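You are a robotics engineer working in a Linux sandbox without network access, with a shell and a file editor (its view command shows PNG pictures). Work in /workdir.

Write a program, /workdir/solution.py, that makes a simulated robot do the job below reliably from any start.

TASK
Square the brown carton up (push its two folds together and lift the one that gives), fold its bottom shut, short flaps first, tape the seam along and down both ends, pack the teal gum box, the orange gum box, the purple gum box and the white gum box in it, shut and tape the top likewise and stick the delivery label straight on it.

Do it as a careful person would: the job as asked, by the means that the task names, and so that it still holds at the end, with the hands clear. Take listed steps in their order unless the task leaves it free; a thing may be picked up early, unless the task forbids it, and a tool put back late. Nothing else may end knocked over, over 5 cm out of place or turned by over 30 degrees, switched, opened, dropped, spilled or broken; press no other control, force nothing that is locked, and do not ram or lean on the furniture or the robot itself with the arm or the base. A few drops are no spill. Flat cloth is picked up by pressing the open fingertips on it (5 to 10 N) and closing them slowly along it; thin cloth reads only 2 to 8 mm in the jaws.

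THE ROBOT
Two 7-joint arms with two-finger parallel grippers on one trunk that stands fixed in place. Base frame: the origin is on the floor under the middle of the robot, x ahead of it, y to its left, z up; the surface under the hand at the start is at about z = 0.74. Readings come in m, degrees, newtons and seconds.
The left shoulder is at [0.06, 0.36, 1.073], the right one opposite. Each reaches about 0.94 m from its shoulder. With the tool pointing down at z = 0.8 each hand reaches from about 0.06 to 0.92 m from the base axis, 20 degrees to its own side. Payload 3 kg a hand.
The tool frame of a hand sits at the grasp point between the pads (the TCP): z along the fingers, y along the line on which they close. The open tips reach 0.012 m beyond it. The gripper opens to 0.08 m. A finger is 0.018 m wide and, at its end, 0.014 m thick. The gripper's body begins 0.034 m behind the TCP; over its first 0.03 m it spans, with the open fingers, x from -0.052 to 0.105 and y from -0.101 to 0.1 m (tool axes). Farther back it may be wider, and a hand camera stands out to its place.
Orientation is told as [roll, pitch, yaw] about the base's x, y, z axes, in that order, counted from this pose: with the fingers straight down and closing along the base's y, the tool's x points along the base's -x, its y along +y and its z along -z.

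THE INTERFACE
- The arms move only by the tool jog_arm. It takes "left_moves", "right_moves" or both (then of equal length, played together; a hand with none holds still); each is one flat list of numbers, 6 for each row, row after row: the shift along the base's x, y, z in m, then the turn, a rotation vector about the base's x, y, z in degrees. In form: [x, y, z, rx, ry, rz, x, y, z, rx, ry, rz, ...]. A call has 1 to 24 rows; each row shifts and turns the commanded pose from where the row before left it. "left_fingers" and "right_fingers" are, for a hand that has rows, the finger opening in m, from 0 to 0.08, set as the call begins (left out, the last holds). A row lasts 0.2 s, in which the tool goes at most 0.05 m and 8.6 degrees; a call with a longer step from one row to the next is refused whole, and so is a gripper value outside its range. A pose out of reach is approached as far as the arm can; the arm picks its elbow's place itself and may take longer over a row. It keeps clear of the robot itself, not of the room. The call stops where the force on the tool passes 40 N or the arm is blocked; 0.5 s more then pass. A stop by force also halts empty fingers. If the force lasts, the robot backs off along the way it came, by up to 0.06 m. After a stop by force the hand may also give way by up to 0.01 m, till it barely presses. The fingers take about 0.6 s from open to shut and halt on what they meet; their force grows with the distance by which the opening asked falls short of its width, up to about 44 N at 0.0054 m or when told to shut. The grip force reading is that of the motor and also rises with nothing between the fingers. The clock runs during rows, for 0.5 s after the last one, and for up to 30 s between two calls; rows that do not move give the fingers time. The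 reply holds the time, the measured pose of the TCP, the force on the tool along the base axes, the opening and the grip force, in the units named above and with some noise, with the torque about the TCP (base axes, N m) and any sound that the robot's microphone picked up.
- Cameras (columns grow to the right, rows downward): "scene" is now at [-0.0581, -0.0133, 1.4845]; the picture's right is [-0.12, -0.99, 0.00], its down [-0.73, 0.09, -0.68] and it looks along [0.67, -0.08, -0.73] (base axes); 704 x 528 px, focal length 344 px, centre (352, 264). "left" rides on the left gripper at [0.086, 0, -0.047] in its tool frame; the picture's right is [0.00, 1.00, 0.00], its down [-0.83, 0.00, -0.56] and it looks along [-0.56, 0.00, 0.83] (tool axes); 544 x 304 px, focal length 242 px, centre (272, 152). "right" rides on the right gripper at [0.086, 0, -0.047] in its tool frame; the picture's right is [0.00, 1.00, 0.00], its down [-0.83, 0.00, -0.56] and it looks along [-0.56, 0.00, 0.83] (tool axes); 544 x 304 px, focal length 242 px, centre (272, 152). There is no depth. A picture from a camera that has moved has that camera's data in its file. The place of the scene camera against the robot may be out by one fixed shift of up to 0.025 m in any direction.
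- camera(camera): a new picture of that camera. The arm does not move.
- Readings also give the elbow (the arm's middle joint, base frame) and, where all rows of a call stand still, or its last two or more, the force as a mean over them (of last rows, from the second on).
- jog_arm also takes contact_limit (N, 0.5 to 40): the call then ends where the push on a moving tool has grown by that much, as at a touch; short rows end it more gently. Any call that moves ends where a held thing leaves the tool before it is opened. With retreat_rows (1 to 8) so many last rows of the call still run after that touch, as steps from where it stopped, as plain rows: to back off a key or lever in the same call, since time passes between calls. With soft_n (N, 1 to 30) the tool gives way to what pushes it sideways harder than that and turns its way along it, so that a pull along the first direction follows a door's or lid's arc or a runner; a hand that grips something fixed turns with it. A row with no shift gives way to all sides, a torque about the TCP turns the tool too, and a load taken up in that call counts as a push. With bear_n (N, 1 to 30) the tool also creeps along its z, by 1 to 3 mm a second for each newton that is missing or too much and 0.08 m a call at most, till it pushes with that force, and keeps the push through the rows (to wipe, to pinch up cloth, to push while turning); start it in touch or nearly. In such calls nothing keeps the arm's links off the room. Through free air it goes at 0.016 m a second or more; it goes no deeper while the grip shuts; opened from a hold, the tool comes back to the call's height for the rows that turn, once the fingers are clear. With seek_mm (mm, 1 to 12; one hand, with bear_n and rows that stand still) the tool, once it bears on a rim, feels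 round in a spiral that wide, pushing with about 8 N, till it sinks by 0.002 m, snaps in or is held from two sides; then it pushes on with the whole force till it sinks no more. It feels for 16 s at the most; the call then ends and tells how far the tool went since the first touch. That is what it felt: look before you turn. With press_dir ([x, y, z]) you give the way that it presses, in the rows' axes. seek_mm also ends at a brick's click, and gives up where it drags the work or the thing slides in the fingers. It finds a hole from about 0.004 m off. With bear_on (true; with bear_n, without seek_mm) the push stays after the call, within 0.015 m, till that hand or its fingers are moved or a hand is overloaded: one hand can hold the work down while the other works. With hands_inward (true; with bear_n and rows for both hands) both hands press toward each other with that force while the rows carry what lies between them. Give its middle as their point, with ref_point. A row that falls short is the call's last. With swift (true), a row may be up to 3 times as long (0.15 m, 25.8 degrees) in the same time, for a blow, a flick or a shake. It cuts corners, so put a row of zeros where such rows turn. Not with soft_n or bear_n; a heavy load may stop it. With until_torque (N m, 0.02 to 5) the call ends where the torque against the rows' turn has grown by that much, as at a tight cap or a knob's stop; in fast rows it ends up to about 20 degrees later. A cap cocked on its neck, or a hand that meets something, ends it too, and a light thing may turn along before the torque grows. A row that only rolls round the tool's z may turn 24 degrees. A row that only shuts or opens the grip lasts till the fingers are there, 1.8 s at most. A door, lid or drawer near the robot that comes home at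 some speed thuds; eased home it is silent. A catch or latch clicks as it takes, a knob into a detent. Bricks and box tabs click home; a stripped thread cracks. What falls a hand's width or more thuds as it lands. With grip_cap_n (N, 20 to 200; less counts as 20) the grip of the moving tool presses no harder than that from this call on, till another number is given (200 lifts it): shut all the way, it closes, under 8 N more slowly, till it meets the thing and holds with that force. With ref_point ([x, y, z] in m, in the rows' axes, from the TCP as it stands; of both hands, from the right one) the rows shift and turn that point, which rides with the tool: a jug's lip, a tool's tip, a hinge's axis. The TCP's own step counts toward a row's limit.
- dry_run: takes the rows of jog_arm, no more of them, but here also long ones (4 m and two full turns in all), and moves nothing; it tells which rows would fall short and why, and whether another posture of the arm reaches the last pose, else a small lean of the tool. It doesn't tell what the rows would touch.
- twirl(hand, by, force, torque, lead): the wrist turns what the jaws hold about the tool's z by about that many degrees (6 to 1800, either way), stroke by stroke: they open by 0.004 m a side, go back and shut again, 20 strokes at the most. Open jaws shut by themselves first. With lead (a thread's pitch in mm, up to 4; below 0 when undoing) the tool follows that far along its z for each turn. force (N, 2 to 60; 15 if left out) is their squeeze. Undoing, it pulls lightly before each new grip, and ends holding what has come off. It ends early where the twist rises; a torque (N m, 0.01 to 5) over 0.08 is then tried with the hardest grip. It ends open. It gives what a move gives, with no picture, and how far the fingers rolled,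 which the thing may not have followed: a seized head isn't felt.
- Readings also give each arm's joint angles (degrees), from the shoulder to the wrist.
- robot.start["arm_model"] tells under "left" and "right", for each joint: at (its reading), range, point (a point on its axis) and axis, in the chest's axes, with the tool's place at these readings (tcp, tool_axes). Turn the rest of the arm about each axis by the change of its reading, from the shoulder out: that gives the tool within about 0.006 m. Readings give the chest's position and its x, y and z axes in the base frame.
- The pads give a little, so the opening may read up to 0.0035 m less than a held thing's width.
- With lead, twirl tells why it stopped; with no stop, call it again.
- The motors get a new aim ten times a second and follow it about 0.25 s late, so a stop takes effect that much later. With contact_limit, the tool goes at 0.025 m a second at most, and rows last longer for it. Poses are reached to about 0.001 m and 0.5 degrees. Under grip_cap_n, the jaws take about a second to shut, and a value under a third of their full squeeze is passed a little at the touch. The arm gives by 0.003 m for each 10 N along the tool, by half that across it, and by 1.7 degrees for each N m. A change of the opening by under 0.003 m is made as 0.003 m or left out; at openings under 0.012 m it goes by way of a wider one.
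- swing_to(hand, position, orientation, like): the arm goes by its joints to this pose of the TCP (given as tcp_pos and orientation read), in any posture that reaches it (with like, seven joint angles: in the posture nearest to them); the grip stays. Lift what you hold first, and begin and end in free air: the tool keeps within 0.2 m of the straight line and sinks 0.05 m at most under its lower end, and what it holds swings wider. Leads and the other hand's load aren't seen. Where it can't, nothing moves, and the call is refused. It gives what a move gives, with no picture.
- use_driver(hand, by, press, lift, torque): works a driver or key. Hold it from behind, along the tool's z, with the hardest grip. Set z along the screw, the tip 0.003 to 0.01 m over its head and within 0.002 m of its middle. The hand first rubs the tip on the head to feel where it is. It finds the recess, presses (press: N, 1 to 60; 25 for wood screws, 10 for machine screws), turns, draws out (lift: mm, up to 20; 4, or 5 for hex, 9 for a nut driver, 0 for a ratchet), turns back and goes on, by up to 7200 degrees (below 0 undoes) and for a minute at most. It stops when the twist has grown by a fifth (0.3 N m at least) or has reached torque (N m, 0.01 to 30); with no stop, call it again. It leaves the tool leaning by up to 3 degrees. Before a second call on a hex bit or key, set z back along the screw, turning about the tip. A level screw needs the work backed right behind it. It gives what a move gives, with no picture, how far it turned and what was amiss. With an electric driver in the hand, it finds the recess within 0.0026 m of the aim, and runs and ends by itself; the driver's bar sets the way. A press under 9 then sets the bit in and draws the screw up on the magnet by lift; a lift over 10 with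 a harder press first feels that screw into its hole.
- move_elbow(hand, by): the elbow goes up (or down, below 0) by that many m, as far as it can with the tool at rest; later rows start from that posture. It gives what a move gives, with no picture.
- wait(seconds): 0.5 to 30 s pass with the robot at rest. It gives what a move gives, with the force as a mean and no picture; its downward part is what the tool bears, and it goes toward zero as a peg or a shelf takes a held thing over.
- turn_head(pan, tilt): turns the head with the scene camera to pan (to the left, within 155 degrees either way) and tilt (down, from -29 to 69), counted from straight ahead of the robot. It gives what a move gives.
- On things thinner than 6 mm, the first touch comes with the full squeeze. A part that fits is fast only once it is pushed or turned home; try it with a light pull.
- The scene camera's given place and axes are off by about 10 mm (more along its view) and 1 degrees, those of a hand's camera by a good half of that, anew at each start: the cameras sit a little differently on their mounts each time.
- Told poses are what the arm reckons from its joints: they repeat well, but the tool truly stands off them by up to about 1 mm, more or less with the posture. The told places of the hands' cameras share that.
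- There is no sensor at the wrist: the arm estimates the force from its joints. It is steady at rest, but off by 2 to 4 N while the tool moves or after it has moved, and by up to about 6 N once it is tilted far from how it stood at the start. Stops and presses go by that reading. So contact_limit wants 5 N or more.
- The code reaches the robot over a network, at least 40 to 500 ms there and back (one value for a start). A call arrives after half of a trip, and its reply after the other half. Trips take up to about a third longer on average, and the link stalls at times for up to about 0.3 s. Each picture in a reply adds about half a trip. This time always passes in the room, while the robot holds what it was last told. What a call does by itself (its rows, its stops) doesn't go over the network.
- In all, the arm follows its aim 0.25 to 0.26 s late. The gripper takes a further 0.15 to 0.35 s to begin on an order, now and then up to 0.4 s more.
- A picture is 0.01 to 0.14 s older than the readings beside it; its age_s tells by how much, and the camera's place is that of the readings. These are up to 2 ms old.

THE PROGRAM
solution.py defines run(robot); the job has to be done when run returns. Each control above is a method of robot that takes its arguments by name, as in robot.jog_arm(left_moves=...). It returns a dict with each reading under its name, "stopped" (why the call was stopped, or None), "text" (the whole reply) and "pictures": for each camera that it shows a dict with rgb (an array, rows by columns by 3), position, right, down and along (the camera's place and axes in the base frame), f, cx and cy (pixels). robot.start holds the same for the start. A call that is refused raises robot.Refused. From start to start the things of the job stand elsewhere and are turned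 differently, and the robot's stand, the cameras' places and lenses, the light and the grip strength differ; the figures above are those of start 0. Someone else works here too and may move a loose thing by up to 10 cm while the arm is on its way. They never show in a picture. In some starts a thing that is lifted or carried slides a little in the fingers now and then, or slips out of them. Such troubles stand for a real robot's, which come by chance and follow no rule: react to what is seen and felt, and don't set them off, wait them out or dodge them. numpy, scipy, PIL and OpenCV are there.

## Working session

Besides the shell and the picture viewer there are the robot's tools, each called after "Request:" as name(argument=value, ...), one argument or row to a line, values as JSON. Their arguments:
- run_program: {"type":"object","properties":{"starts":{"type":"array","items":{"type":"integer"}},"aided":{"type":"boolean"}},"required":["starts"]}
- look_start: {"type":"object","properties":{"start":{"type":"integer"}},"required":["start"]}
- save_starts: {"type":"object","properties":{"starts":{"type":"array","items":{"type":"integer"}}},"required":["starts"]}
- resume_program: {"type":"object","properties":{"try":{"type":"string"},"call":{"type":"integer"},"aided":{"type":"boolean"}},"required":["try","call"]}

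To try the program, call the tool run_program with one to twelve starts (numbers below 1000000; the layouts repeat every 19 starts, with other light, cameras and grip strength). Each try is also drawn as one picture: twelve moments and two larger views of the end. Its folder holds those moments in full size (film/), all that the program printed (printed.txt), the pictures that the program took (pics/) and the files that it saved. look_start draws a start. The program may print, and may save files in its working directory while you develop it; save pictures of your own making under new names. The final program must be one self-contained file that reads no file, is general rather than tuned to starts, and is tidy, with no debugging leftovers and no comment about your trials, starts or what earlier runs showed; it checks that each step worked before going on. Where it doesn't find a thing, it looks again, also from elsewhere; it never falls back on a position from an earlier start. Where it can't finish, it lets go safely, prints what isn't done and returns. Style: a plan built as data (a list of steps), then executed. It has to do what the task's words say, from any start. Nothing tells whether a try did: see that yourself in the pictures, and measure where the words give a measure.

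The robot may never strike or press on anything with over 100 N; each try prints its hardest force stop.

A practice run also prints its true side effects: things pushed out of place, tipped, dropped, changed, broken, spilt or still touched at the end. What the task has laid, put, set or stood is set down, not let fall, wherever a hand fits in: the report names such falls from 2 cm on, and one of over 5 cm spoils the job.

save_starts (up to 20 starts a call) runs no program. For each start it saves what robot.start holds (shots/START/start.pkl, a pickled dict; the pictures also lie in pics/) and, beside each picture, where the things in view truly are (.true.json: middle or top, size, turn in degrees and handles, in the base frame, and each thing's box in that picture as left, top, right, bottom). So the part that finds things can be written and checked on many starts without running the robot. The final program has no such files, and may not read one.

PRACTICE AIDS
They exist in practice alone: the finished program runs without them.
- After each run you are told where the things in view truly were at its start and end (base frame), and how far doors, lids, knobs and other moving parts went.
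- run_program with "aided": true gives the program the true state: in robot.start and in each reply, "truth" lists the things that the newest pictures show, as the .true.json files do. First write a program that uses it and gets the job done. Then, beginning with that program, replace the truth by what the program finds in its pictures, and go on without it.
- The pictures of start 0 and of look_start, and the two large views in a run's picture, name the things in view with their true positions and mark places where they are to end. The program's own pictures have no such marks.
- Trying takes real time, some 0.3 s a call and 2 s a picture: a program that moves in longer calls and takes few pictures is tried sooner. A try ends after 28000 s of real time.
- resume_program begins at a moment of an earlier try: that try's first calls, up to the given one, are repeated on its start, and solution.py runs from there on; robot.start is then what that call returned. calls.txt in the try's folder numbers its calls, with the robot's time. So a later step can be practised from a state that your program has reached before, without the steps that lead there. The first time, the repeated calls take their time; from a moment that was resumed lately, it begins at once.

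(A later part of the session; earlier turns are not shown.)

```bash
cd /workdir; cat src/p3_rig.py src/p4_job.py src/p6_plan.py
```

```text
# ---------------------------------------------------------------- the arms

CAMERA = vec(0.086, 0, -0.047), frame(vec(-0.5619, 0, 0.8272), Y)
CRUISE = 0.3        # a height over the bench at which the hands clear everything
POSTURE = [25, -23, 0, 137, 14, 67, -15]


def each(make):
    """One value for each hand, made from its side: 1 for the left, -1 for the right."""
    return {hand: make(SIDE[hand]) for hand in HANDS}


def camera_pose(eye, target, yaw):
    """The pose in which the hand's camera looks from `eye` at `target`, with the fingers towards yaw."""
    along = target - eye
    axes = frame(along, np.cross(heading(yaw), along)) @ CAMERA[1].T
    return eye - axes @ CAMERA[0], axes


HOME = each(lambda side: camera_pose(vec(0.36, 0.2 * side, 1.16), vec(0.52, 0, 0.84), -35 * side))
ASIDE = each(lambda side: (vec(0.42, 0.52 * side, 1.1), down(0)))


def tilt_and_yaw(hand, axes):
    """Split the tool's axes into a tilt from straight down and a yaw within the wrist's range."""
    hinge = np.cross(-Z, axes[:, 2]) + 1e-9
    tilt = unit(hinge) * np.arctan2(np.linalg.norm(hinge), -axes[2, 2])
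    middle = -60 * SIDE[hand]
    return tilt, middle + wrap(bearing(Rotation.from_rotvec(-tilt).apply(-axes[:, 0])) - middle)


def flight(hand, start, goal, tip=np.zeros(3)):
    """A path on which the tool's point `tip` goes straight and the wrist stays within its range."""
    (tilt, yaw), (new_tilt, new_yaw) = tilt_and_yaw(hand, start[1]), tilt_and_yaw(hand, goal[1])
    here, there = start[0] + start[1] @ tip, goal[0] + goal[1] @ tip
    return [at(here + (there - here) * f,
               Rotation.from_rotvec(tilt + (new_tilt - tilt) * f).as_matrix() @ down(yaw + (new_yaw - yaw) * f), *tip)
            for f in np.arange(1, 7) / 6]


def within_reach(hand, pose):
    wrist = pose[0] - 0.21 * pose[1][:, 2] - vec(0.06, 0.36 * SIDE[hand], 1.073)     # from the shoulder
    return (np.linalg.norm(wrist) < 0.765 and np.hypot(*wrist[:2]) > 0.29
            and abs(tilt_and_yaw(hand, pose[1])[1] + 60 * SIDE[hand]) < 145)


class Rig:
    """The two arms with their cameras. `aim` holds the commanded pose of each hand."""

    def __init__(self, robot):
        self.robot, self.reading = robot, robot.start
        self.aim = {hand: self.pose(hand) for hand in HANDS}
        self.mounts = {hand: np.zeros(6) for hand in HANDS}
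        self.moves = 0

    def pose(self, hand):
        turn = Rotation.from_euler('xyz', self.reading[hand + '_orientation'], degrees=True)
        return vec(*self.reading[hand + '_tcp_pos']), turn.as_matrix() @ down(0)

    def opening(self, hand):
        return self.reading[hand + '_opening']

    def support(self, hand):
        return self.reading[hand + '_contact_force'][2]

    def torque(self, hand):
        return vec(*self.reading[hand + '_wrist_torque'])

    def holds(self, hand, width=None):
        if width is not None and abs(self.opening(hand) + 0.001 - width) > 0.005:
            return False
        return self.opening(hand) > 0.008 and self.reading[hand + '_grasp_force'] > 12

    def free_hands(self):
        return [hand for hand in HANDS if not self.holds(hand)]

    def move(self, paths, step=0.04, turn=7.5, jaws=None, rest=0, touch=None, jolts=2):
        """Take each hand to a pose, or through a list of poses. Tells whether a touch ended the move.

        A slow move that a jolt has stopped is taken up again; a lasting obstacle ends it.
        """
        legs = []
        for hand, path in paths.items():
            poses = [self.aim[hand]] + (path if isinstance(path, list) else [path])
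            legs.append([np.r_[b[0] - a[0], Rotation.from_matrix(b[1] @ a[1].T).as_rotvec(degrees=True)]
                         for a, b in zip(poses, poses[1:])])
        legs = np.array(legs)
        sizes = np.linalg.norm(legs.reshape(len(legs), -1, 2, 3), axis=3) / (step, turn)
        counts = np.ceil(sizes.max((0, 2))).clip(1).astype(int)
        rows = dict(zip(paths, np.pad(np.repeat(legs / counts[:, None], counts, axis=1), ((0, 0), (0, rest), (0, 0)))))
        total = counts.sum() + rest
        ways = {hand: stepped(self.aim[hand], rows.get(hand, np.zeros((total, 6)))) for hand in HANDS}
        options = {} if jaws is None else {hand + '_fingers': jaws for hand in paths}
        if touch:
            options['contact_limit'] = touch
        for first in range(0, total, 24):
            stop = self.play({hand: part[first:first + 24] for hand, part in rows.items()}, options)
            jolt = re.search(r'row (\d+).* passed its limit', stop)
            if touch and 'changed by as much' in stop:
                return True
            if jolt and jolts and step <= 0.02:
                remaining = {hand: way[first + int(jolt[1]) - 1:] for hand, way in ways.items()}
                return self.move(remaining, step, turn, rest=1, touch=touch, jolts=jolts - 1)
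            if stop:
                raise Trouble(stop)
        return False

    def play(self, rows, options):
        """Make one call of the arms; tells why it was stopped, if it was."""
        moves = {hand + '_moves': part.ravel().tolist() for hand, part in rows.items()}
        self.reading = self.robot.jog_arm(**moves, **options)
        self.moves += 1
        stop = self.reading['stopped'] or ''
        self.aim.update({hand: stepped(self.aim[hand], part)[-1] for hand, part in rows.items()})
        for hand in HANDS:
            if stop or hand + ' hand out of reach' in self.reading['text']:
                short = np.linalg.norm(self.aim[hand][0] - self.pose(hand)[0])
                self.aim[hand] = self.pose(hand)
                stop = stop or 'a pose is out of reach' * bool(short > 0.012)
        return stop

    def fly(self, goals, jaws=None, tip=np.zeros(3)):
        """Move briskly through free air."""
        paths = {hand: flight(hand, self.aim[hand], goal, tip) for hand, goal in goals.items()}
        self.move(paths, 0.049, 8.5, jaws, rest=1)
        self.aim.update({hand: self.pose(hand) for hand in goals})

    def hover(self, hand, pose, jaws=None):
        """Come to a pose from straight above, with the other hand out of the way."""
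        self.fly({hand: at_height(pose, CRUISE), OTHER[hand]: ASIDE[OTHER[hand]]}, jaws)
        self.move({hand: pose}, rest=1)

    def climb(self, hand):
        self.move({hand: at_height(self.aim[hand], CRUISE)})

    def rise(self, hands, height, step=0.04):
        self.move({hand: raised(self.aim[hand], height) for hand in hands}, step)

    def grip(self, hand, opening):
        self.move({hand: self.aim[hand]}, jaws=opening, rest=4)

    def dwell(self, seconds):
        self.reading = self.robot.wait(seconds=seconds)

    def feel(self, hand, pose, start, limit, sense, goal, stiffness, stride=0.004):
        """Advance along pose(x) in small steps until sense() has grown by `goal`; gives that x."""
        self.move({hand: pose(start)}, 0.01, rest=3)
        x, zero = start, sense()
        while sense() - zero < 0.88 * goal:
            x += np.clip((goal - sense() + zero) / stiffness, 0.001, stride)
            if x > limit:
                raise Trouble('the hand felt nothing where the carton should be')
            self.move({hand: pose(x)}, 0.004, rest=2)
        return x

    def press(self, hand, pose, start, limit, force, stride=0.004):
        """Lower a hand from `start` below the pose until it bears with this force; gives the depth."""
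        return self.feel(hand, lambda x: raised(pose, -x), start, limit, partial(self.support, hand),
                         force, 2800, stride)

    def slide(self, hand, path, force, jaws):
        """Press the fingertips on a thing at the first pose and draw it along the path."""
        self.hover(hand, raised(path[0], 0.05), jaws)
        depth = self.press(hand, path[0], -0.015, 0.015, force)
        self.move({hand: [raised(pose, -depth) for pose in path]}, 0.015, 5, rest=2)
        self.climb(hand)

    def go_home(self):
        """Bring the free hands to where they watch the carton, with the elbows up."""
        away = {hand: HOME[hand] for hand in self.free_hands()
                if np.linalg.norm(self.aim[hand][0] - HOME[hand][0]) > 0.005}
        if away:
            self.fly(away, jaws=0.08)
        for hand in away:
            if abs(np.subtract(self.reading[hand + '_joint angles'], POSTURE)).max() > 10:
                self.swing(hand, HOME[hand], POSTURE)

    def swing(self, hand, pose, posture):
        orientation = Rotation.from_matrix(pose[1] @ down(0).T).as_euler('xyz', degrees=True)
        self.reading = self.robot.swing_to(hand=hand, position=pose[0].tolist(), orientation=orientation.tolist(),
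                                           like=posture)
        self.moves += 1
        self.aim[hand] = self.pose(hand)

    def look(self, hand):
        picture = self.robot.camera(camera=hand)['pictures'][hand]
        return View(picture, hand, self.pose(hand), self.opening(hand), self.mounts[hand])

    def let_go(self):
        """Set down whatever is held, open the hands and draw them back and up."""
        for hand in HANDS:
            if self.holds(hand):
                self.move({hand: at_height(self.aim[hand], 0.02)}, 0.005, touch=8)
                self.grip(hand, min(0.08, self.opening(hand) + 0.012))
        low = [hand for hand in HANDS if self.aim[hand][0][2] < TABLE + CRUISE - 0.03]
        if len(low) == 2:
            apart = unit((self.aim['left'][0] - self.aim['right'][0]) * (1, 1, 0)) * 0.025
            self.move({hand: shifted(self.aim[hand], apart * SIDE[hand]) for hand in low}, 0.01)
        if low:
            self.move({hand: drawn_back(self.aim[hand], 0.03) for hand in low}, 0.01)
            self.move({hand: at_height(self.aim[hand], CRUISE) for hand in low}, 0.02)
        self.go_home()




# ---------------------------------------------------------------- what is known of the bench

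COLOURS = ('teal', 'orange', 'purple', 'white')
SLOTS = np.array([on_table(0.46, y) for y in (0.59, 0.49, 0.39, 0.29)] + [on_table(0.36, 0.26)])
OPENING_PLACE = vec(0.47, 0.0, -90)
AJAR = {f'{angle} degrees open': angle for angle in range(9, 72, 7)}
STAGES = {
    'flat': flat_carton(),
    **{name: ajar_carton(angle) for name, angle in AJAR.items()},
    'square': carton(tilt=rot(X, 90)),
    'standing': carton(),
    'short flaps in': carton((90, 0)),
    'bottom shut': carton((90, 50)),
    'bottom taped': carton((90, 90)),
    'on end': carton((90, 90), tilt=rot(Y, 90)),
    'open': carton((0, 0), (90, 90), 93),
    'spread': carton((0, -55), (90, 90), 93),
    'top short flaps in': carton((58, -55), (90, 90), 93),
    'top shut': carton((88, 47), (90, 90), 93),
    'sealed': carton((90, 90), (90, 90), 93),
}
HALVES = {'left': on_table(0.63, 0.10), 'right': on_table(0.63, -0.28)}
# Each hand searches its half of the bench with the camera at (ahead, outwards, up) from the middle of that half,
# aimed at (ahead, outwards), and with the fingers turned inwards by an angle.
LOOKOUTS = (((-0.23, 0.04, 0.34), (0, 0), 0), ((-0.11, 0.02, 0.4), (0, 0), 0),
            ((-0.05, 0.22, 0.38), (0, 0), 90), ((0.01, 0.08, 0.38), (0, 0), 135),
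            ((-0.13, 0.34, 0.4), (-0.1, 0.22), 70), ((-0.2, 0.36, 0.42), (-0.08, 0.36), 0),
            ((-0.27, 0.2, 0.4), (-0.17, 0.14), 10))


class Job:
    """The robot, and where the things were last seen."""

    def __init__(self, robot):
        self.rig = Rig(robot)
        self.stage, self.carton = 'flat', None
        self.boxes, self.packed, self.carried = {}, {}, None
        self.gun_home, self.gun_away = None, False
        self.label = self.ground = None
        self.work = vec(0.53, 0.0, 5)
        self.views, self.viewed_at = [], None

    def scan(self):
        """Pictures of the bench from one lookout after the other; yields all that were taken so far."""
        views, hands = [], self.rig.free_hands()
        self.rig.go_home()
        for eye, target, yaw in LOOKOUTS:
            self.rig.fly({hand: camera_pose(*(HALVES[hand] + vec(1, SIDE[hand], 1) * p for p in (eye, (*target, 0))),
                                            -yaw * SIDE[hand]) for hand in hands})
            views = views + [self.rig.look(hand) for hand in hands]
            yield views

    def seek(self, what, find, views=()):
        """Find a thing in these pictures, or else in new ones from more and more places."""
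        found = find(views) if views else None
        if found is None:
            found = next((found for found in map(find, self.scan()) if found is not None), None)
            self.rig.go_home()
        if found is None:
            raise Trouble(f'the {what} is not to be seen')
        return found

    def watch(self):
        """The pictures of the free hands from their home poses; new ones if anything has moved since."""
        self.rig.go_home()
        if self.viewed_at != self.rig.moves:
            self.views, self.viewed_at = [self.rig.look(hand) for hand in self.rig.free_hands()], self.rig.moves
        return self.views

    def sight(self, *stages):
        """Find the carton, and tell which of these stages it is at."""
        self.stage, self.carton = self.seek('carton', partial(find_carton, stages, self.carton), self.watch())
        return self.stage

    def room_at(self, points):
        cells = (points - GRID[0, 0])[:, :2] / CELL
        return ndimage.map_coordinates(self.ground, cells.T, order=1, mode='nearest')

    def other_boxes(self, colour=None):
        return [box for name, box in self.boxes.items() if name != colour]

    def obstacles(self, but=None):
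        """Places and sizes of the loose things that a hand has to stay clear of."""
        things = self.other_boxes(but) + [(self.label, (0.08, 0.05, LABEL_HEIGHT))]
        if self.stage != 'flat':
            things.append((self.carton, 2 * abs(STAGES[self.stage].points).max(0) * (1, 1, 0.5) + BOARD))
        return things

    def seek_box(self, colour, views=(), close_ups=()):
        def taken(spot):
            return (self.ground is not None and self.room_at(spot[None])[0] < -0.03
                    or any(np.hypot(*(spot - place)[:2]) < 0.03 for place, _ in self.other_boxes(colour)))

        self.boxes[colour] = self.seek(colour + ' gum box',
                                       lambda views: find_box([*views, *close_ups], colour, taken), views)

    def check_box(self, colour, hand):
        """Make sure that the hand's camera shows the box where it should be; if not, search for it."""
        close_ups = [self.rig.look(hand)]
        found = refind_box(close_ups, self.boxes[colour])
        if found is None:
            self.rig.climb(hand)
            self.seek_box(colour, close_ups=close_ups)
            raise Trouble(f'the {colour} gum box was not where it should be')
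        self.boxes[colour] = found


def fit_anywhere(stage, views):
    """Place and match of the carton, searched over the bench; whatever is not card counts against it."""
    place, match = STAGES[stage].search(views, vec(0.6, -0.08, 0), 0.24, 180, 0.012)
    return place, match - coverage(views, 'foreign', placed(STAGES[stage].points, place))


def find_carton(stages, expected, views):
    """The stage and place that fit best, searched ever farther from the expected place."""
    searches = ((0.42, lambda stage: STAGES[stage].search(views[-4:], expected, 0.024, 10)),
                (0.38, lambda stage: STAGES[stage].search(views[-4:], expected, 0.12, 20, 0.012)),
                (0.36, lambda stage: fit_anywhere(stage, views[-4:])))
    fits = []
    for enough, search in searches:
        fits += [(stage, *search(stage)) for stage in stages]
        stage, place, match = max(fits, key=itemgetter(2))
        faint = stage == 'flat' or stage in AJAR
        if match > enough - 0.06 * faint:
            return stage, place
    return None


def find_flat_carton(views):
    place, match = fit_anywhere('flat', views[-4:])
    return place if match > 0.36 else None


def survey(job):
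    rig = job.rig
    views = next(views for views in job.scan() if len(views) == 8)
    rig.mounts = calibrate(views)
    job.carton = job.seek('carton', find_flat_carton, views[:4])
    job.gun_home, _ = job.seek('tape gun', find_gun, views)
    job.label = job.seek('label', find_label, views)
    for colour in COLOURS:
        job.seek_box(colour, views)
    job.work[0] = np.clip(job.label[0] - 0.235, 0.515, 0.53)
    gun = vec(*placed(GUN_MIDDLE, job.gun_home)[:2], job.gun_home[2]), GUN_SIZE
    job.ground = standing_ground(views, [gun, *job.boxes.values()], job.label)


# ---------------------------------------------------------------- taking and setting down

HAND = np.vstack([patch((-0.02, 0.02), (-0.1, 0.1), -0.034), patch((-0.052, -0.03), (-0.016, 0.016), -0.046),
                  patch((0.075, 0.107), (-0.016, 0.016), -0.05), patch((-0.045, 0.045), (-0.1, 0.1), -0.1)])
FINGER = np.vstack([patch((-0.009, 0.009), (0, 0.014), 0.012), patch((-0.01, 0.01), (0, 0.026), -0.022)])


def room_around(job, points, things):
    """How far these points stay from the things and from all that stands at the back of the bench."""
    apart, above = job.room_at(points), points[:, 2] - TABLE - 0.08
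    gaps = [np.where(apart > 0, np.maximum(apart, above), (above + 2.5 * apart) / 2)]
    for place, size in things:
        gaps.append((abs(unplaced(points, place)) - np.multiply(size, (0.5, 0.5, 1))).max(1))
    return np.min(gaps)


def clearance(job, pose, opening, things):
    finger = FINGER + Y * opening / 2
    return room_around(job, np.vstack([HAND, finger, finger * (1, -1, 1)]) @ pose[1].T + pose[0], things)


def roomiest(job, strokes, things):
    """The hand and the stroke of its fingertips that leave the most room."""
    options = []
    for hand, stroke in product(HANDS, strokes):
        if all(within_reach(hand, pose) for pose in stroke) and stroke[-1][0][0] > 0.38:
            start, end = (clearance(job, pose, 0.012, things) for pose in stroke)
            options.append((3 * min(start, 0.01) + min(end, 0.1) + 0.01 * SIDE[hand] * stroke[0][0][1], hand, stroke))
    if not options:
        raise Trouble('no hand can get at the thing')
    return max(options, key=itemgetter(0))[1:]


def draw_out(job, place, size, things, ways=range(90, 271, 45)):
    """Slide a thing that leaves the hand no room into the open, pressing on the trailing part of its top."""
    strokes = []
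    for way in ways:
        behind = 1 / max(abs(heading(way - place[2])[:2]) / np.multiply(size[:2], 0.5)) - 0.01
        pose = at(placed(Z * size[2], place) - heading(way) * behind, lean(heading(way), 25), x=-0.009)
        strokes.append([pose, shifted(pose, heading(way) * 0.08)])
    job.rig.slide(*roomiest(job, strokes, things), 7, 0.012)


def descend_and_grip(rig, hand, pose, width=None):
    """Grip a thing of this width; if none is given, whatever lies where the fingers come down."""
    rig.move({hand: raised(pose, 0.06)})
    if rig.move({hand: pose}, 0.005, touch=12) and width:
        raise Trouble('the fingers met something on the way down')
    rig.grip(hand, 0.0)
    if not rig.holds(hand, width):
        rig.grip(hand, 0.08 if rig.holds(hand) else 0.012)
        raise Trouble('the grip is not as wide as it should be')


def set_down(rig, hand, pose, width, opening):
    rig.move({hand: raised(pose, 0.03)}, 0.03)
    if not rig.holds(hand, width):
        raise Trouble('the load has left the fingers')
    rig.move({hand: pose}, 0.005, touch=10)
    rig.grip(hand, opening)


# ---------------------------------------------------------------- gum boxes

Grasp = namedtuple('Grasp', 'cost room hand pose width slot')
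BOX_LENGTH, BOX_WIDTH, BOX_HEIGHT = BOX_RESTS[0]


def gape(width):
    return min(0.08, width + 0.022)


def grasps(job, colour):
    """The ways to take a box and set it on a free slot, each with a cost that is lower the safer it is.

    A box that stands on a narrow side is tipped on the way, so that it comes to lie flat.
    """
    (place, size), things = job.boxes[colour], job.obstacles(colour)
    free = [slot for slot in SLOTS
            if all(np.hypot(*(slot - other)[:2]) > 0.085 for other, _ in job.other_boxes(colour))]
    ways = product(range(4), (0, 15, 25), (0,)) if size == BOX_RESTS[0] else product((1, 3), (-30,), (60,))
    for (quarter, tilt, tipping), hand in product(ways, HANDS):
        width = size[1 - quarter % 2]
        pose = placed(Z * (size[2] - 0.001), place), lean(-heading(place[2] + 90 * quarter), tilt)
        ends = [(slot + Z * BOX_HEIGHT, lean(out, tilt + tipping)) for slot in free for out in (Y * SIDE[hand], X)]
        end = next((end for end in ends if within_reach(hand, end) and within_reach(hand, raised(end, 0.13))
                    and clearance(job, end, gape(width), things) > 0.003), None)
        if end and within_reach(hand, pose) and within_reach(hand, raised(pose, 0.13)):
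            room = min(clearance(job, pose, gape(width), things), 0.012)
            cost = (-1000 * room + abs(tilt) / 15 + 3 * (width > 0.06) + (hand == 'right')
                    + abs(tilt_and_yaw(hand, pose[1])[1] + 30 * SIDE[hand]) / 90)
            yield Grasp(cost, room, hand, pose, width, end)


def best_grasp(job, colour):
    return min(grasps(job, colour), key=itemgetter(0), default=Grasp(np.inf, 0, *[None] * 4))


def pick_box(job, colour, hand, pose, width):
    """Look at a box again from just above it, and grip it."""
    before = job.boxes[colour][0]
    job.rig.hover(hand, drawn_back(pose, 0.13), gape(width))
    job.check_box(colour, hand)
    now = job.boxes[colour][0]
    pose = turned(pose, on_table(*before[:2]), rot(Z, now[2] - before[2]), on_table(*now[:2]))
    descend_and_grip(job.rig, hand, pose, width)


def in_slot(job, colour):
    place, size = job.boxes[colour]
    return size == BOX_RESTS[0] and np.hypot(*(SLOTS[:, :2] - place[:2]).T).min() < 0.03


def park(job, colour):
    """Set a box on a slot or, if the hand has no room at it, draw it out first."""
    rig, (place, size), grasp = job.rig, job.boxes[colour], best_grasp(job, colour)
    if grasp.room < 0.006:
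        draw_out(job, place, size, job.obstacles(colour))
        job.seek_box(colour)
        return
    hand, height = grasp.hand, 0.1 if job.stage == 'flat' else 0.19
    pick_box(job, colour, hand, grasp.pose, grasp.width)
    rig.rise([hand], height)
    rig.fly({hand: raised(grasp.slot, height)})
    turn = bearing(grasp.slot[1][:, 1]) - bearing(grasp.pose[1][:, 1]) + 90 * (size[0] != BOX_LENGTH)
    job.boxes[colour] = vec(*grasp.slot[0][:2], place[2] + turn), BOX_RESTS[0]
    try:
        set_down(rig, hand, grasp.slot, grasp.width, gape(grasp.width))
    finally:
        rig.move({hand: drawn_back(grasp.slot, 0.13)}, rest=1)
        job.check_box(colour, hand)
    rig.climb(hand)


def loose_boxes(job):
    return [colour for colour in job.boxes if not in_slot(job, colour)]


def clear_bench(job):
    """Set the boxes aside, the easiest first."""
    for _ in range(2 * len(COLOURS)):
        if loose_boxes(job):
            park(job, min(loose_boxes(job), key=lambda colour: best_grasp(job, colour).cost))


def lower_stack(job):
    """The end of the carton that holds fewer boxes, and the height of its top."""
    count, end = min((list(job.packed.values()).count(end), end) for end in (-1, 1))
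    return end, 2 * BOARD + count * BOX_HEIGHT


def pack(job, colour):
    """Carry a box in from the side and lay it on the lower of the two stacks in the carton."""
    rig = job.rig
    clear_bench(job)
    middle, along, across = bearings(job.carton)
    end, level = lower_stack(job)
    place, _ = job.boxes[colour]
    grasp = placed(Z * (BOX_HEIGHT + 0.002), place), down(wrap(place[2] + 45, 180) - 45)
    pick_box(job, colour, 'left', grasp, BOX_WIDTH)
    job.carried = colour
    pose = middle + along * end * 0.04 + Z * max(0.0665, level + BOX_HEIGHT + 0.002), frame(-Z, -along * end)
    over = at_height(pose, 0.21)
    rig.rise(['left'], 0.1)
    rig.fly({'left': shifted(over, across * 0.2)})
    rig.move({'left': over}, rest=1)
    set_down(rig, 'left', pose, BOX_WIDTH, BOX_WIDTH + 0.008)
    rig.climb('left')


def find_inside(job, colour, views):
    """The end of the carton at which the pictures show this box in it, or None."""
    for spot in blobs(views, colour, lower_stack(job)[1] + BOX_HEIGHT, BOX_WIDTH):
        along, across, _ = unplaced(spot, job.carton)
        if abs(along) < 0.08 and abs(across) < 0.055:
            return 1 if along > 0 else -1
    return None


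def is_packed(job, colour):
    job.sight('spread')
    if colour != job.carried:
        return False
    end = find_inside(job, colour, job.views)
    if end is None:
        middle = on_table(*job.carton[:2])
        job.rig.fly({'right': ASIDE['right'], 'left': camera_pose(middle + Z * 0.36, middle, job.carton[2])})
        end = find_inside(job, colour, [job.rig.look('left')])
    if end is None:
        job.seek_box(colour)
    else:
        job.packed[colour] = end
        del job.boxes[colour]
    job.carried = None
    return end is not None
# ---------------------------------------------------------------- the plan

Step = namedtuple('Step', 'name act done vital', defaults=[True])     # no later step can do without a vital one


def reached(stage, *earlier):
    return lambda job: carton_is(job, stage, *earlier)


PLAN = [
    Step('find the things', survey, lambda job: job.ground is not None),
    Step('set the gum boxes aside', clear_bench, lambda job: not loose_boxes(job)),
    Step('draw the flat carton near', centre_flat, lambda job: carton_is(job, 'flat', place=OPENING_PLACE)),
    Step('square the carton up', square_up, reached('square', 'flat', *AJAR)),
    Step('stand it bottom up', stand_up, reached('standing', 'square')),
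    Step('fold the short bottom flaps', fold_bottom_short, reached('short flaps in', 'standing')),
    Step('turn it lengthwise', turn_lengthwise, lambda job: carton_is(job, 'short flaps in', place=job.work)),
    Step('fold the long bottom flaps', fold_bottom_long, reached('bottom shut', 'short flaps in')),
    Step('tape the bottom', partial(tape_seam, height=ON_LEGS),
         lambda job: is_taped(job, ON_LEGS, 'bottom taped', 'bottom shut')),
    Step('put the tape gun back', recover_gun, lambda job: not job.gun_away, vital=False),
    Step('tip it on end', partial(tip_over, grip=(0, 0.1115), goal=(0, 0.099), first=45, lift=0.04),
         reached('on end', 'bottom taped')),
    Step('tip it on its bottom', partial(tip_over, grip=(-0.028, 0.099), goal=(0, 0.0785), first=55, lift=0.025),
         reached('open', 'on end')),
    Step('spread the long top flaps', spread_flaps, reached('spread', 'open')),
    *[Step(f'pack the {colour} gum box', partial(pack, colour=colour), partial(is_packed, colour=colour))
      for colour in COLOURS],
    Step('fold the short top flaps', fold_top_short, reached('top short flaps in', 'spread')),
    Step('fold the long top flaps', fold_top_long, reached('top shut', 'top short flaps in')),
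    Step('tape the top', partial(tape_seam, height=UPRIGHT), lambda job: is_taped(job, UPRIGHT, 'sealed', 'top shut')),
    Step('put the tape gun back', recover_gun, lambda job: not job.gun_away, vital=False),
    Step('make way to the label', make_way, lambda job: carton_is(job, 'sealed', place=label_station(job))),
    Step('stick the label on', stick_label, is_labelled),
]
ATTEMPTS = 8


def carry_out(job, step):
    """Do a step until its check passes, letting go safely after any mishap; tells whether it has passed."""
    for attempt in range(ATTEMPTS + 1):
        try:
            if step.done(job):
                return True
            if attempt < ATTEMPTS:
                step.act(job)
        except Exception as mishap:
            print(f'{step.name}: {mishap}')
            with suppress(Trouble, job.rig.robot.Refused):
                job.rig.let_go()
    return False


def run(robot):
    job, undone = Job(robot), []
    for number, step in enumerate(PLAN):
        if not carry_out(job, step):
            undone.append(step.name)
            if step.vital:
                undone += [later.name for later in PLAN[number + 1:]]
                break
    print('Not done: ' + '; '.join(undone) if undone else 'The carton is packed, taped and labelled.')
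```

View /workdir/runs/062_start54/film.png

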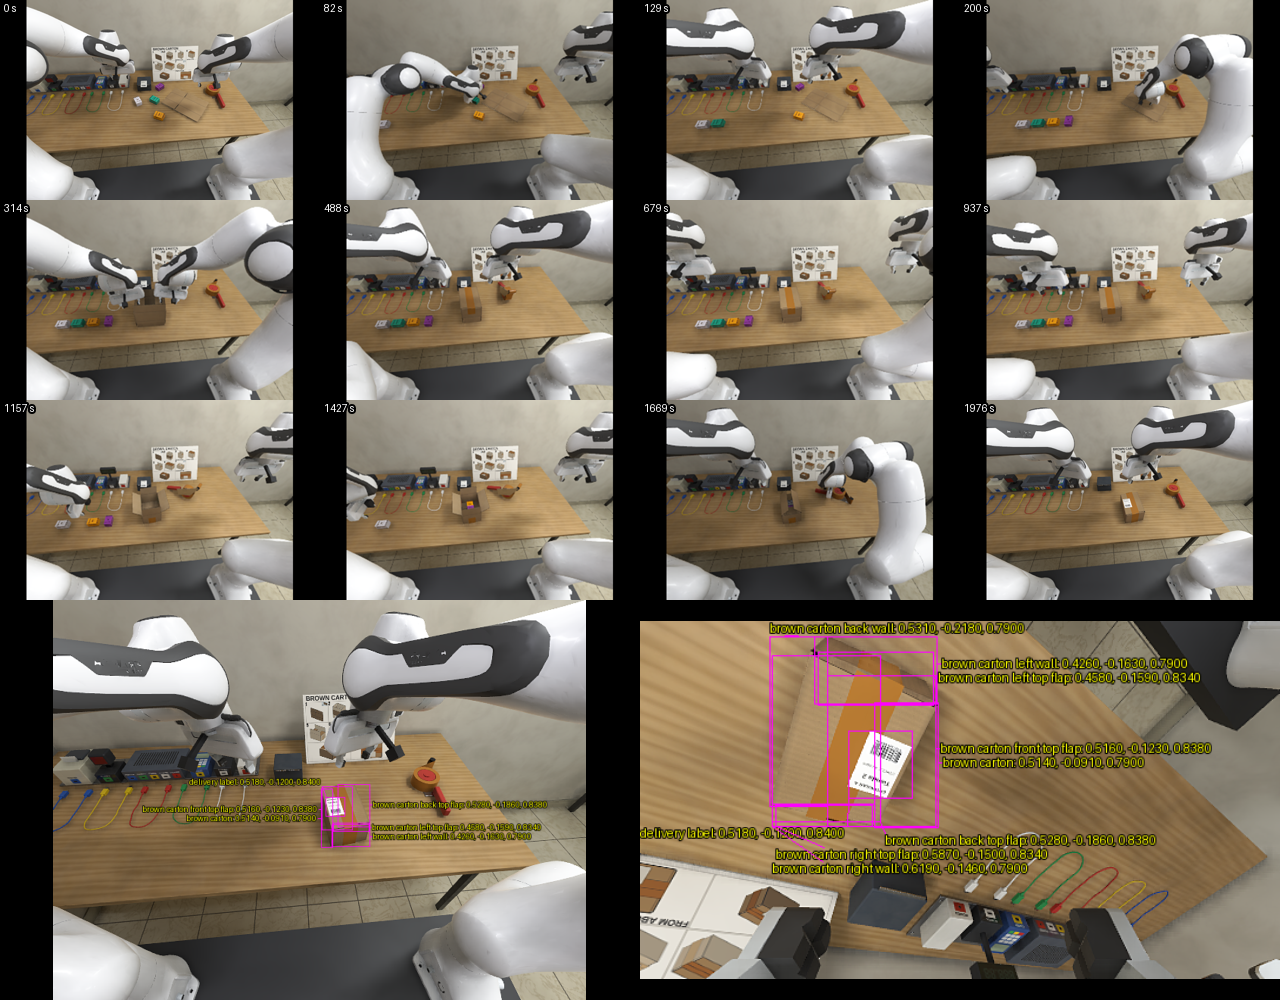

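View /workdir/runs/062_start55/film.png

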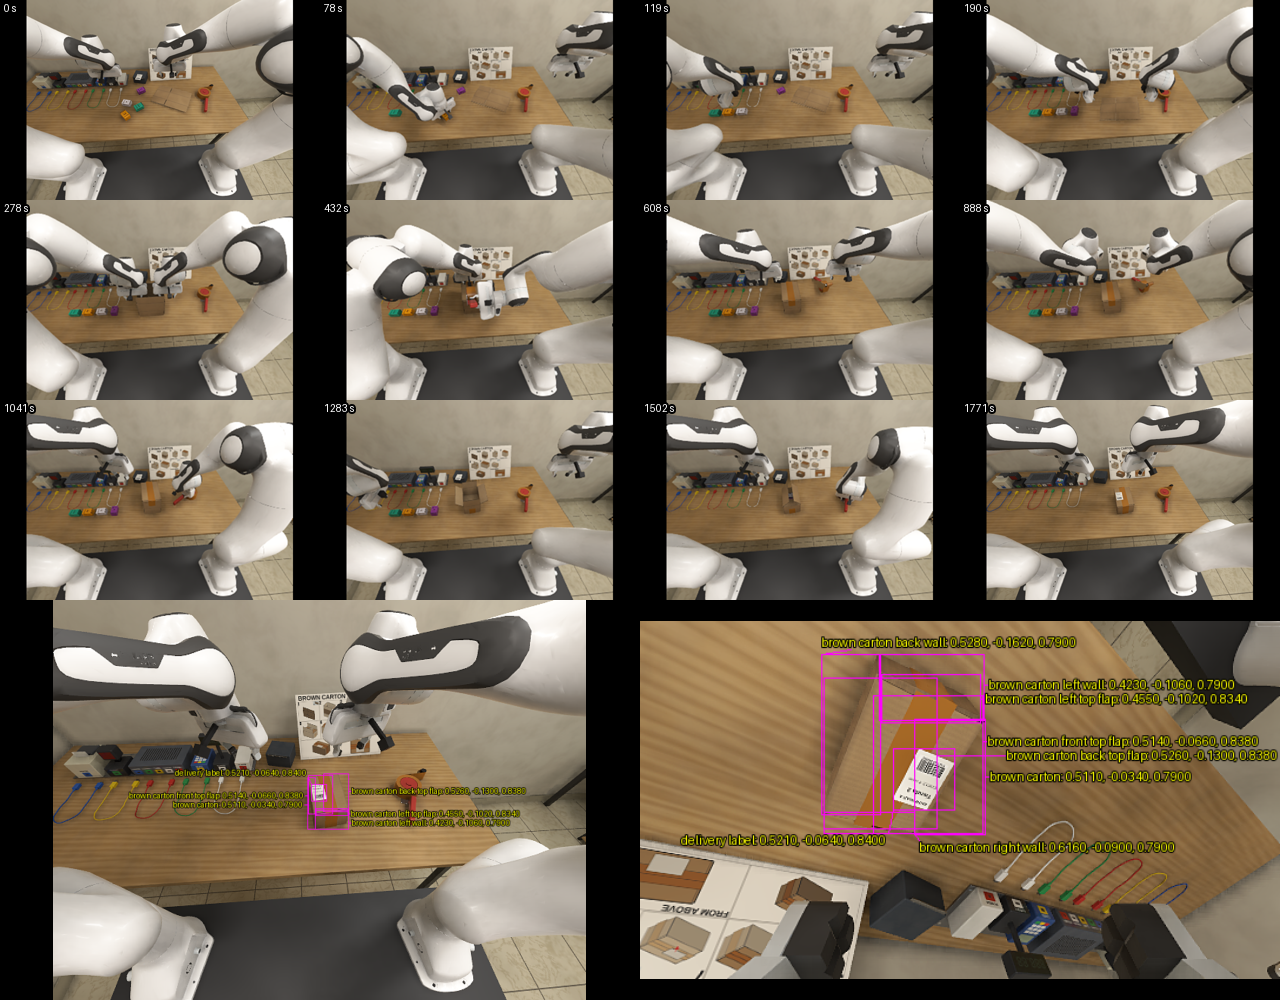

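```bash
cd /workdir; head -5 runs/062_start54/calls.txt; grep -n -i "stop" runs/062_start54/calls.txt | cut -c1-260 | head -40; ls runs/062_start54/pics | wc -l; ls runs/062_start54/pics | head -150 | tr '\n' ' '
```

```text
1 2.2 s jog_arm
2 4.4 s jog_arm
3 4.7 s camera
4 5.2 s camera
5 7.6 s jog_arm
502
000_left.json 000_left.png 000_right.json 000_right.png 000_scene.json 000_scene.png 003_left.json 003_left.png 004_right.json 004_right.png 007_left.json 007_left.png 008_right.json 008_right.png 011_left.json 011_left.png 012_right.json 012_right.png 014_left.json 014_left.png 015_right.json 015_right.png 020_left.json 020_left.png 033_left.json 033_left.png 038_left.json 038_left.png 051_left.json 051_left.png 056_left.json 056_left.png 073_left.json 073_left.png 085_left.json 085_left.png 090_right.json 090_right.png 102_right.json 102_right.png 106_left.json 106_left.png 107_right.json 107_right.png 123_left.json 123_left.png 124_right.json 124_right.png 144_left.json 144_left.png 145_right.json 145_right.png 157_left.json 157_left.png 158_right.json 158_right.png 169_left.json 169_left.png 170_right.json 170_right.png 181_left.json 181_left.png 182_right.json 182_right.png 191_left.json 191_left.png 192_right.json 192_right.png 195_right.json 195_right.png 252_left.json 252_left.png 253_right.json 253_right.png 255_left.json 255_left.png 256_right.json 256_right.png 260_left.json 260_left.png 261_right.json 261_right.png 263_left.json 263_left.png 264_right.json 264_right.png 267_left.json 267_left.png 268_right.json 268_right.png 270_left.json 270_left.png 271_right.json 271_right.png 273_left.json 273_left.png 274_right.json 274_right.png 276_left.json 276_left.png 277_right.json 277_right.png 280_left.json 280_left.png 281_right.json 281_right.png 289_left.json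 289_left.png 290_right.json 290_right.png 292_left.json 292_left.png 293_right.json 293_right.png 296_left.json 296_left.png 297_right.json 297_right.png 299_left.json 299_left.png 300_right.json 300_right.png 302_left.json 302_left.png 303_right.json 303_right.png 306_left.json 306_left.png 307_right.json 307_right.png 309_left.json 309_left.png 310_right.json 310_right.png 324_left.json 324_left.png 325_right.json 325_right.png 327_left.json 327_left.png 328_right.json 328_right.png 330_left.json 330_left.png 331_right.json 331_right.png 333_left.json 333_left.png 334_right.json 334_right.png 
```

```bash
cd /workdir; cat src/p2_models.py; cat dev/q7.py dev/mont.py
```

```text
# ---------------------------------------------------------------- the things of the job

HALF_LENGTH, HALF_WIDTH = 0.097, 0.0645     # to the middle of the carton's walls
BOARD, FLAP = 0.004, 0.0635
ON_LEGS, UPRIGHT = 0.1595, 0.098            # height of the upper long creases
BOX_RESTS = ((0.07, 0.045, 0.036), (0.07, 0.036, 0.045), (0.045, 0.036, 0.07))
GUN_ROLL, GUN_ROLLER = vec(0.081, 0.028, 0), vec(0.1865, -0.032, 0)     # from where the handle is gripped
GUN_MIDDLE, GUN_NOSE, GUN_SIZE = vec(0.045, 0.019, 0), vec(0.198, -0.032, 0), (0.307, 0.125, 0.058)
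HANDLE = 0.023
LABEL_HEIGHT, LABEL_TAB, LABEL_PANEL = 0.075, 0.026, 0.054


def flat_carton():
    """The folded carton; x starts in the middle of the lower long wall and runs to the fold that gives."""
    lines = []
    for x0, x1, z0, z1, crease in ((-0.094, 0.028, 0.008, 0.012, 0.043), (0.032, 0.219, 0.012, 0.008, 0.047)):
        lines += [((x0, y, z0), (x1, y, z1)) for y in (crease, -crease, crease + FLAP, -crease - FLAP)]
    lines += [((x, -0.11, 0.006), (x, 0.11, 0.006)) for x in (-0.094, 0.22)]
    lines += [((x, s * 0.048, 0.01), (x, s * 0.108, 0.01)) for x in (0.028, 0.03, 0.032) for s in (1, -1)]
    return Shape(lines=lines, spacing=0.012)


def ajar_carton(angle):
    """The carton lying as the flat one does, but with its short walls raised by an angle."""
    hinge, long = vec(-0.095, 0, BOARD), X * 0.19
    short, out = vec(cos(angle), 0, sin(angle)) * 0.125, vec(-sin(angle), 0, cos(angle)) * BOARD
    walls = ((hinge, long, 0.048), (hinge + short + Z * BOARD, long, 0.048),
             (hinge + out, short, 0.044), (hinge + long - out, short, 0.044))
    return Shape([panel(start - Y * (crease + FLAP), side, 2 * Y * (crease + FLAP)) for start, side, crease in walls],
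                 spacing=0.012)


def carton(upper=(0, 0), lower=(0, 0), corner=88, tilt=np.eye(3)):
    """The opened carton, x along it. upper and lower tell how far the (short, long) flaps are folded in."""
    long, short = X * HALF_LENGTH, heading(corner) * HALF_WIDTH
    panels, lines = [], []
    for kind, (middle, half, crease) in enumerate(((long, short, 0.044), (short, long, 0.048))):
        for side in (1, -1):
            inward = unit(np.cross(Z, half))
            inward *= -np.sign(inward @ middle) * side
            panels.append(panel(side * middle - half - Z * crease, 2 * half, 2 * crease * Z))
            lines += border(panels[-1])[1::2] * kind
            flap = half - unit(half) * 0.003
            for end, angles in ((Z, upper), (-Z, lower)):
                panels.append(panel(side * middle - flap + end * crease, 2 * flap,
                                    FLAP * (end * cos(angles[kind]) + inward * sin(angles[kind]))))
                hinge, one_side, tip, other_side = border(panels[-1])
                if angles[1] == 90:
                    lines += [hinge, one_side, other_side] * kind
                else:
                    lines += [one_side, tip, other_side] + [hinge] * (angles[kind] != 0)
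    panels, lines = np.array(panels) @ tilt.T, np.array(lines) @ tilt.T
    lift = Z * (BOARD / 4 - lines[..., 2].min())
    panels[:, 0] += lift
    return Shape(panels, lines + lift, spacing=0.012)


def gum_box(size, base=0.0):
    sides = cuboid((-size[0] / 2, size[0] / 2), (-size[1] / 2, size[1] / 2), (base, base + size[2]))
    return Shape(sides[:1] if base else sides, spacing=0.005)


def tape_gun(upside_down):
    """The tape gun lying flat, x from its grip to its roll; upside down it shows its side plate."""
    if upside_down:
        plate = [vec(x, y, 0.056) for x, y in ((0.004, -0.015), (0.004, 0.041), (0.114, 0.041), (0.196, -0.03),
                                               (0.187, -0.042), (0.141, -0.03), (0.004, -0.015))]
        lines = [*zip(plate, plate[1:]), *ring(*GUN_ROLL[:2], 0.053, 0.054)[2:10:2],
                 *border(panel((-0.106, -0.009, 0.034), vec(0.1, 0, 0.006), Y * 0.018))[::2]]
    else:
        lines = border(panel((-0.106, -0.0085, 0.043), X * 0.125, Y * 0.018))
        for middle, radius in ((GUN_ROLL, 0.054), (GUN_ROLL, 0.038), (GUN_ROLLER, 0.0115)):
            lines += ring(*middle[:2], 0.053, radius)[::2]
    return Shape(lines=np.multiply(lines, (1, -1 if upside_down else 1, 1)), spacing=0.006)


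def label(height):
    return Shape([panel((-0.04, -0.025, height), X * 0.08, Y * 0.05)], spacing=0.004)


def patch(xs, ys, zs):
    """Points spread over a rectangle or block."""
    return corners(*(np.unique(np.linspace(*np.broadcast_to(span, 2), 7)) for span in (xs, ys, zs)))


def best_views(views, point, margin=0.02):
    """The three nearest of the views that show a point with this margin around it."""
    around = patch((-margin, margin), (-margin, margin), 0)[None] + point
    good = [view for view in views if view.sample(view.clear, around).mean() > 0.9]
    return sorted(good, key=lambda view: np.linalg.norm(view.eye - point))[:3]


def refind_box(views, box):
    """The box, if the pictures show its edges about where it was last seen."""
    place, match = gum_box(box[1]).search(views, box[0], 0.015, 10, 0.005)
    return (place, box[1]) if match > 0.55 else None


def stands_out(views, colour, place, size):
    """Whether a box shows this colour and its surroundings do not."""
    shares = []
    for view in views:
        gap = ndimage.distance_transform_edt(~view.silhouette(place, size))
        shares.append([view.colours[colour][part].sum() / max(1, view.clear[part].sum())
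                       for part in (gap == 0, (gap > 2) & (gap < 7))])
    inside, around = np.mean(shares, 0)
    return inside > 0.35 and around < 0.18


def find_box(views, colour, skip):
    """Place and size of the gum box of this colour on the bench, or None."""
    for spot in [spot for spot in blobs(views, colour, 0.036, 0.045) if not skip(spot)][:4]:
        near = best_views(views, spot + Z * 0.036, 0.04)
        if near:
            fits = [(*gum_box(size).search(near, vec(*spot[:2], 0), 0.025, 90, 0.005), size) for size in BOX_RESTS]
            place, match, size = max(fits, key=itemgetter(1))
            if match > 0.5 and stands_out(near, colour, place, size):
                return place, size
    return None


def red_bars(views):
    """Middles and directions of the long red patches that single pictures show, the longest first."""
    bars = []
    for view in views:
        red = ndimage.binary_opening(view.sample(view.colours['red'], GRID + Z * 0.035) > 0.5, np.ones((3, 3)))
        patches, count = ndimage.label(red)
        for cells in (GRID[patches == number + 1] for number in range(count)):
            spread, axes = np.linalg.eigh(np.cov(cells[:, :2].T))
            width, length = np.sqrt(12 * spread)
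            if 0.05 < length < 0.18 and width < length / 2:
                bars.append((length, cells.mean(0), bearing(axes[:, 1])))
    return [bar[1:] for bar in sorted(bars, key=itemgetter(0), reverse=True)]


def fit_gun(views, near, upside_down, reach):
    """Match, place and side of the gun near a place; no match unless its handle and hub show red."""
    place, match = tape_gun(upside_down).search(views, near, reach, 10, 0.004)
    handle = patch((-0.05, -0.01), (-0.005, 0.005), 0.04)
    hub = patch((0.07, 0.09), (-0.058, -0.048) if upside_down else (0.02, 0.04), 0.053)
    red = min(coverage(views, 'red', placed(points, place)) for points in (handle, hub))
    return match * (red > 0.3), place, upside_down


def find_gun(views):
    """Place of the tape gun and whether it lies upside down, or None. Its red handle gives it away."""
    for middle, yaw in red_bars(views)[:4]:
        near = best_views([view for view in views if coverage([view], 'red', middle + Z * 0.035) > 0.5], middle)
        fits = [fit_gun(near, vec(*(middle + heading(way) * 0.044)[:2], way), upside_down, 0.04)
                for way, upside_down in product((yaw, yaw + 180), (False, True)) if near]
        best = max(fits, key=itemgetter(0), default=(0,))
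        if best[0] > 0.55:
            return best[1:]
    return None


def find_handle(views):
    """The middle of the gun's red handle and the direction to its head, however the gun stands or leans; or None."""
    cores = [np.float32(ndimage.distance_transform_edt(view.colours['red']) - 1).clip(0, 4) / 4 for view in views]

    def red_length(bars):
        """Over how many handle lengths, as the pictures show them, each bar lies on red."""
        middles, ways = bars[:, :3], bars[:, 3:] / np.linalg.norm(bars[:, 3:], axis=1, keepdims=True)
        points, total = middles[:, None] + ways[:, None] * np.linspace(-0.055, 0.055, 12)[:, None], 0
        for view, core in zip(views, cores):
            sight = middles - view.eye
            across = np.linalg.norm(np.cross(sight, ways), axis=1) / np.linalg.norm(sight, axis=1)
            total += across * view.sample(core, points).mean(1) ** 2
        return total

    space = np.vstack(GRID[::2, ::2] + Z * np.arange(0.012, 0.24, 0.008)[:, None, None, None])
    redness = sum(view.sample(core, space) for view, core in zip(views, cores))
    spots = space.reshape(-1, 3)[np.argsort(redness, axis=None)[-400:]]
    ways = [heading(yaw) * cos(rise) + Z * sin(rise) for yaw in range(0, 360, 20) for rise in (0, 20, 40, 65)]
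    bars = np.array([(*spot, *way * 0.06) for spot in spots for way in ways])
    bar = bars[red_length(bars).argmax()]
    fit = minimize(lambda bar: -red_length(bar[None])[0], bar, method='Nelder-Mead',
                   options=dict(initial_simplex=bar + np.vstack([np.zeros(6), np.eye(6) * 0.008])))
    if -fit.fun < 1.5:
        return None
    middle, way, roll = fit.x[:3], unit(fit.x[3:]), patch(*[(-0.035, 0.035)] * 3)
    return middle, max((way, -way), key=lambda way: coverage(views, 'tape', middle + way * 0.125 + roll))


def find_label(views):
    """Place of the label on its feeder, x pointing into the feeder, or None."""
    for spot in blobs(views, 'white', LABEL_HEIGHT, 0.05)[:6]:
        near = best_views(views, spot + Z * LABEL_HEIGHT)
        if near:
            place, match = label(LABEL_HEIGHT).search(near, vec(*spot[:2], 0), 0.025, 90, 0.005)
            beside = np.vstack([patch((0, 0.04), (s * 0.032, s * 0.05), LABEL_HEIGHT) for s in (1, -1)])
            if match > 0.7 and coverage(near, 'dark', placed(beside, place)) > 0.7:
                return place
    return None


def standing_ground(views, loose_things, feeder):
    """Distance from each cell of the bench to the feeder, leaflet and devices; below zero within them."""
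    seen, hits = np.zeros((2, *GRID.shape[:2]))
    for view in views:
        clear = view.clear.copy()
        for place, size in loose_things:
            clear[view.silhouette(place, np.multiply(size, (1.1, 1.1, 1.05)))] = 0
        seen += view.sample(clear, GRID)
        hits += view.sample(view.colours['foreign'] * clear, GRID)
    taken = (hits > 0.7 * seen) & (seen > 0.5) & (GRID[..., 0] > 0.55)
    taken = ndimage.binary_opening(ndimage.binary_closing(taken, iterations=2), np.ones((7, 7)))
    local = unplaced(GRID, feeder)
    taken |= (abs(local[..., 0] - 0.04) < 0.055) & (abs(local[..., 1]) < 0.06)
    taken = ndimage.grey_closing(np.maximum.accumulate(taken, axis=0), (1, 30))
    return CELL * (ndimage.distance_transform_edt(~taken) - ndimage.distance_transform_edt(taken))


import sys,glob,pickle
exec(''.join(open(f).read() for f in sorted(glob.glob('/workdir/src/p*.py'))))
def load(run):
    out=[]
    with open('/workdir/runs/%s/views.pkl'%run,'rb') as f:
        while True:
            try: d=pickle.load(f)
            except EOFError: break
            p=dict(d['pic']); p['rgb']=cv2.imdecode(p['png'],1); d['view']=View(p,d['hand'],d['tool'],d['opening'],d['mount']); out.append(d)
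    return out
import sys, cv2, numpy as np
def mont(files, out, cols=2, scale=1.0, flip=False):
    ims=[]
    for f in files:
        im=cv2.imread(f)
        if im is None: print('missing',f); continue
        if flip and im.shape[0]==304: im=im[::-1,::-1].copy()
        im=cv2.resize(im,None,fx=scale,fy=scale,interpolation=cv2.INTER_CUBIC if scale>1 else cv2.INTER_AREA)
        cv2.putText(im,f.split('/')[-1][:-4],(3,12),0,0.45,(0,255,255),1)
        ims.append(im)
    h=max(i.shape[0] for i in ims); w=max(i.shape[1] for i in ims)
    rows=(len(ims)+cols-1)//cols
    W=np.zeros((rows*h,cols*w,3),np.uint8)
    for k,i in enumerate(ims): W[k//cols*h:k//cols*h+i.shape[0],k%cols*w:k%cols*w+i.shape[1]]=i
    cv2.imwrite(out,W)
if __name__=='__main__':
    mont(sys.argv[4:], '/workdir/v/m.png', int(sys.argv[1]), float(sys.argv[2]), sys.argv[3]=='1')
```

```bash
cd /workdir; sed -n 238,345p runs/062_start54/calls.txt | tr '\n' ';'; echo; cd dev; P=../runs/062_start54/pics; python3 mont.py 3 1 0 $P/253_right.png $P/261_right.png $P/264_right.png $P/268_right.png $P/271_right.png $P/274_right.png $P/290_right.png $P/293_right.png $P/297_right.png; cp ../v/m.png ../v/m1.png; P=../runs/062_start54/film; python3 mont.py 2 1 0 $P/05* $P/06* $P/07* $P/08*
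```

```text
238 539.8 s camera;239 546.1 s jog_arm;240 546.4 s camera;241 546.8 s camera;242 554.5 s jog_arm;243 558.9 s jog_arm;244 561.1 s jog_arm;245 562.5 s jog_arm;246 565.1 s jog_arm;247 568.5 s jog_arm;248 570.7 s jog_arm;249 571.0 s camera;250 571.5 s camera;251 574.3 s jog_arm;252 574.6 s camera;253 575.0 s camera;254 581.4 s jog_arm;255 581.7 s camera;256 582.1 s camera;257 588.8 s jog_arm;258 589.1 s camera;259 589.6 s camera;260 597.1 s jog_arm;261 597.4 s camera;262 597.8 s camera;263 605.3 s jog_arm;264 605.6 s camera;265 606.1 s camera;266 612.3 s jog_arm;267 612.6 s camera;268 613.0 s camera;269 620.4 s jog_arm;270 621.9 s swing_to;271 623.3 s swing_to;272 627.8 s jog_arm;273 630.0 s jog_arm;274 631.6 s jog_arm;275 633.1 s jog_arm;276 634.8 s jog_arm;277 636.4 s jog_arm;278 639.0 s jog_arm;279 642.4 s jog_arm;280 644.6 s jog_arm;281 644.9 s camera;282 645.4 s camera;283 648.1 s jog_arm;284 648.4 s camera;285 648.8 s camera;286 655.2 s jog_arm;287 655.5 s camera;288 656.0 s camera;289 662.4 s jog_arm;290 662.7 s camera;291 663.2 s camera;292 670.8 s jog_arm;293 671.1 s camera;294 671.6 s camera;295 679.3 s jog_arm;296 679.6 s camera;297 680.0 s camera;298 685.3 s jog_arm;299 685.6 s camera;300 686.0 s camera;301 692.5 s jog_arm;302 693.8 s swing_to;303 695.1 s swing_to;304 699.2 s jog_arm;305 701.4 s jog_arm;306 703.0 s jog_arm;307 704.6 s jog_arm;308 706.2 s jog_arm;309 707.8 s jog_arm;310 710.4 s jog_arm;311 713.9 s jog_arm;312 716.1 s jog_arm;313 716.4 s camera;314 716.9 s camera;315 719.5 s jog_arm;316 719.8 s camera;317 720.3 s camera;318 725.1 s jog_arm;319 725.4 s camera;320 725.9 s camera;321 730.8 s jog_arm;322 731.1 s camera;323 731.5 s camera;324 738.0 s jog_arm;325 738.3 s camera;326 738.7 s camera;327 745.2 s jog_arm;328 745.5 s camera;329 746.0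 s camera;330 751.3 s jog_arm;331 751.6 s camera;332 752.0 s camera;333 758.7 s jog_arm;334 759.9 s swing_to;335 764.0 s jog_arm;336 766.3 s jog_arm;337 767.9 s jog_arm;338 770.4 s jog_arm;339 773.8 s jog_arm;340 776.0 s jog_arm;341 776.3 s camera;342 776.8 s camera;343 779.4 s jog_arm;344 779.7 s camera;345 780.2 s camera;
```

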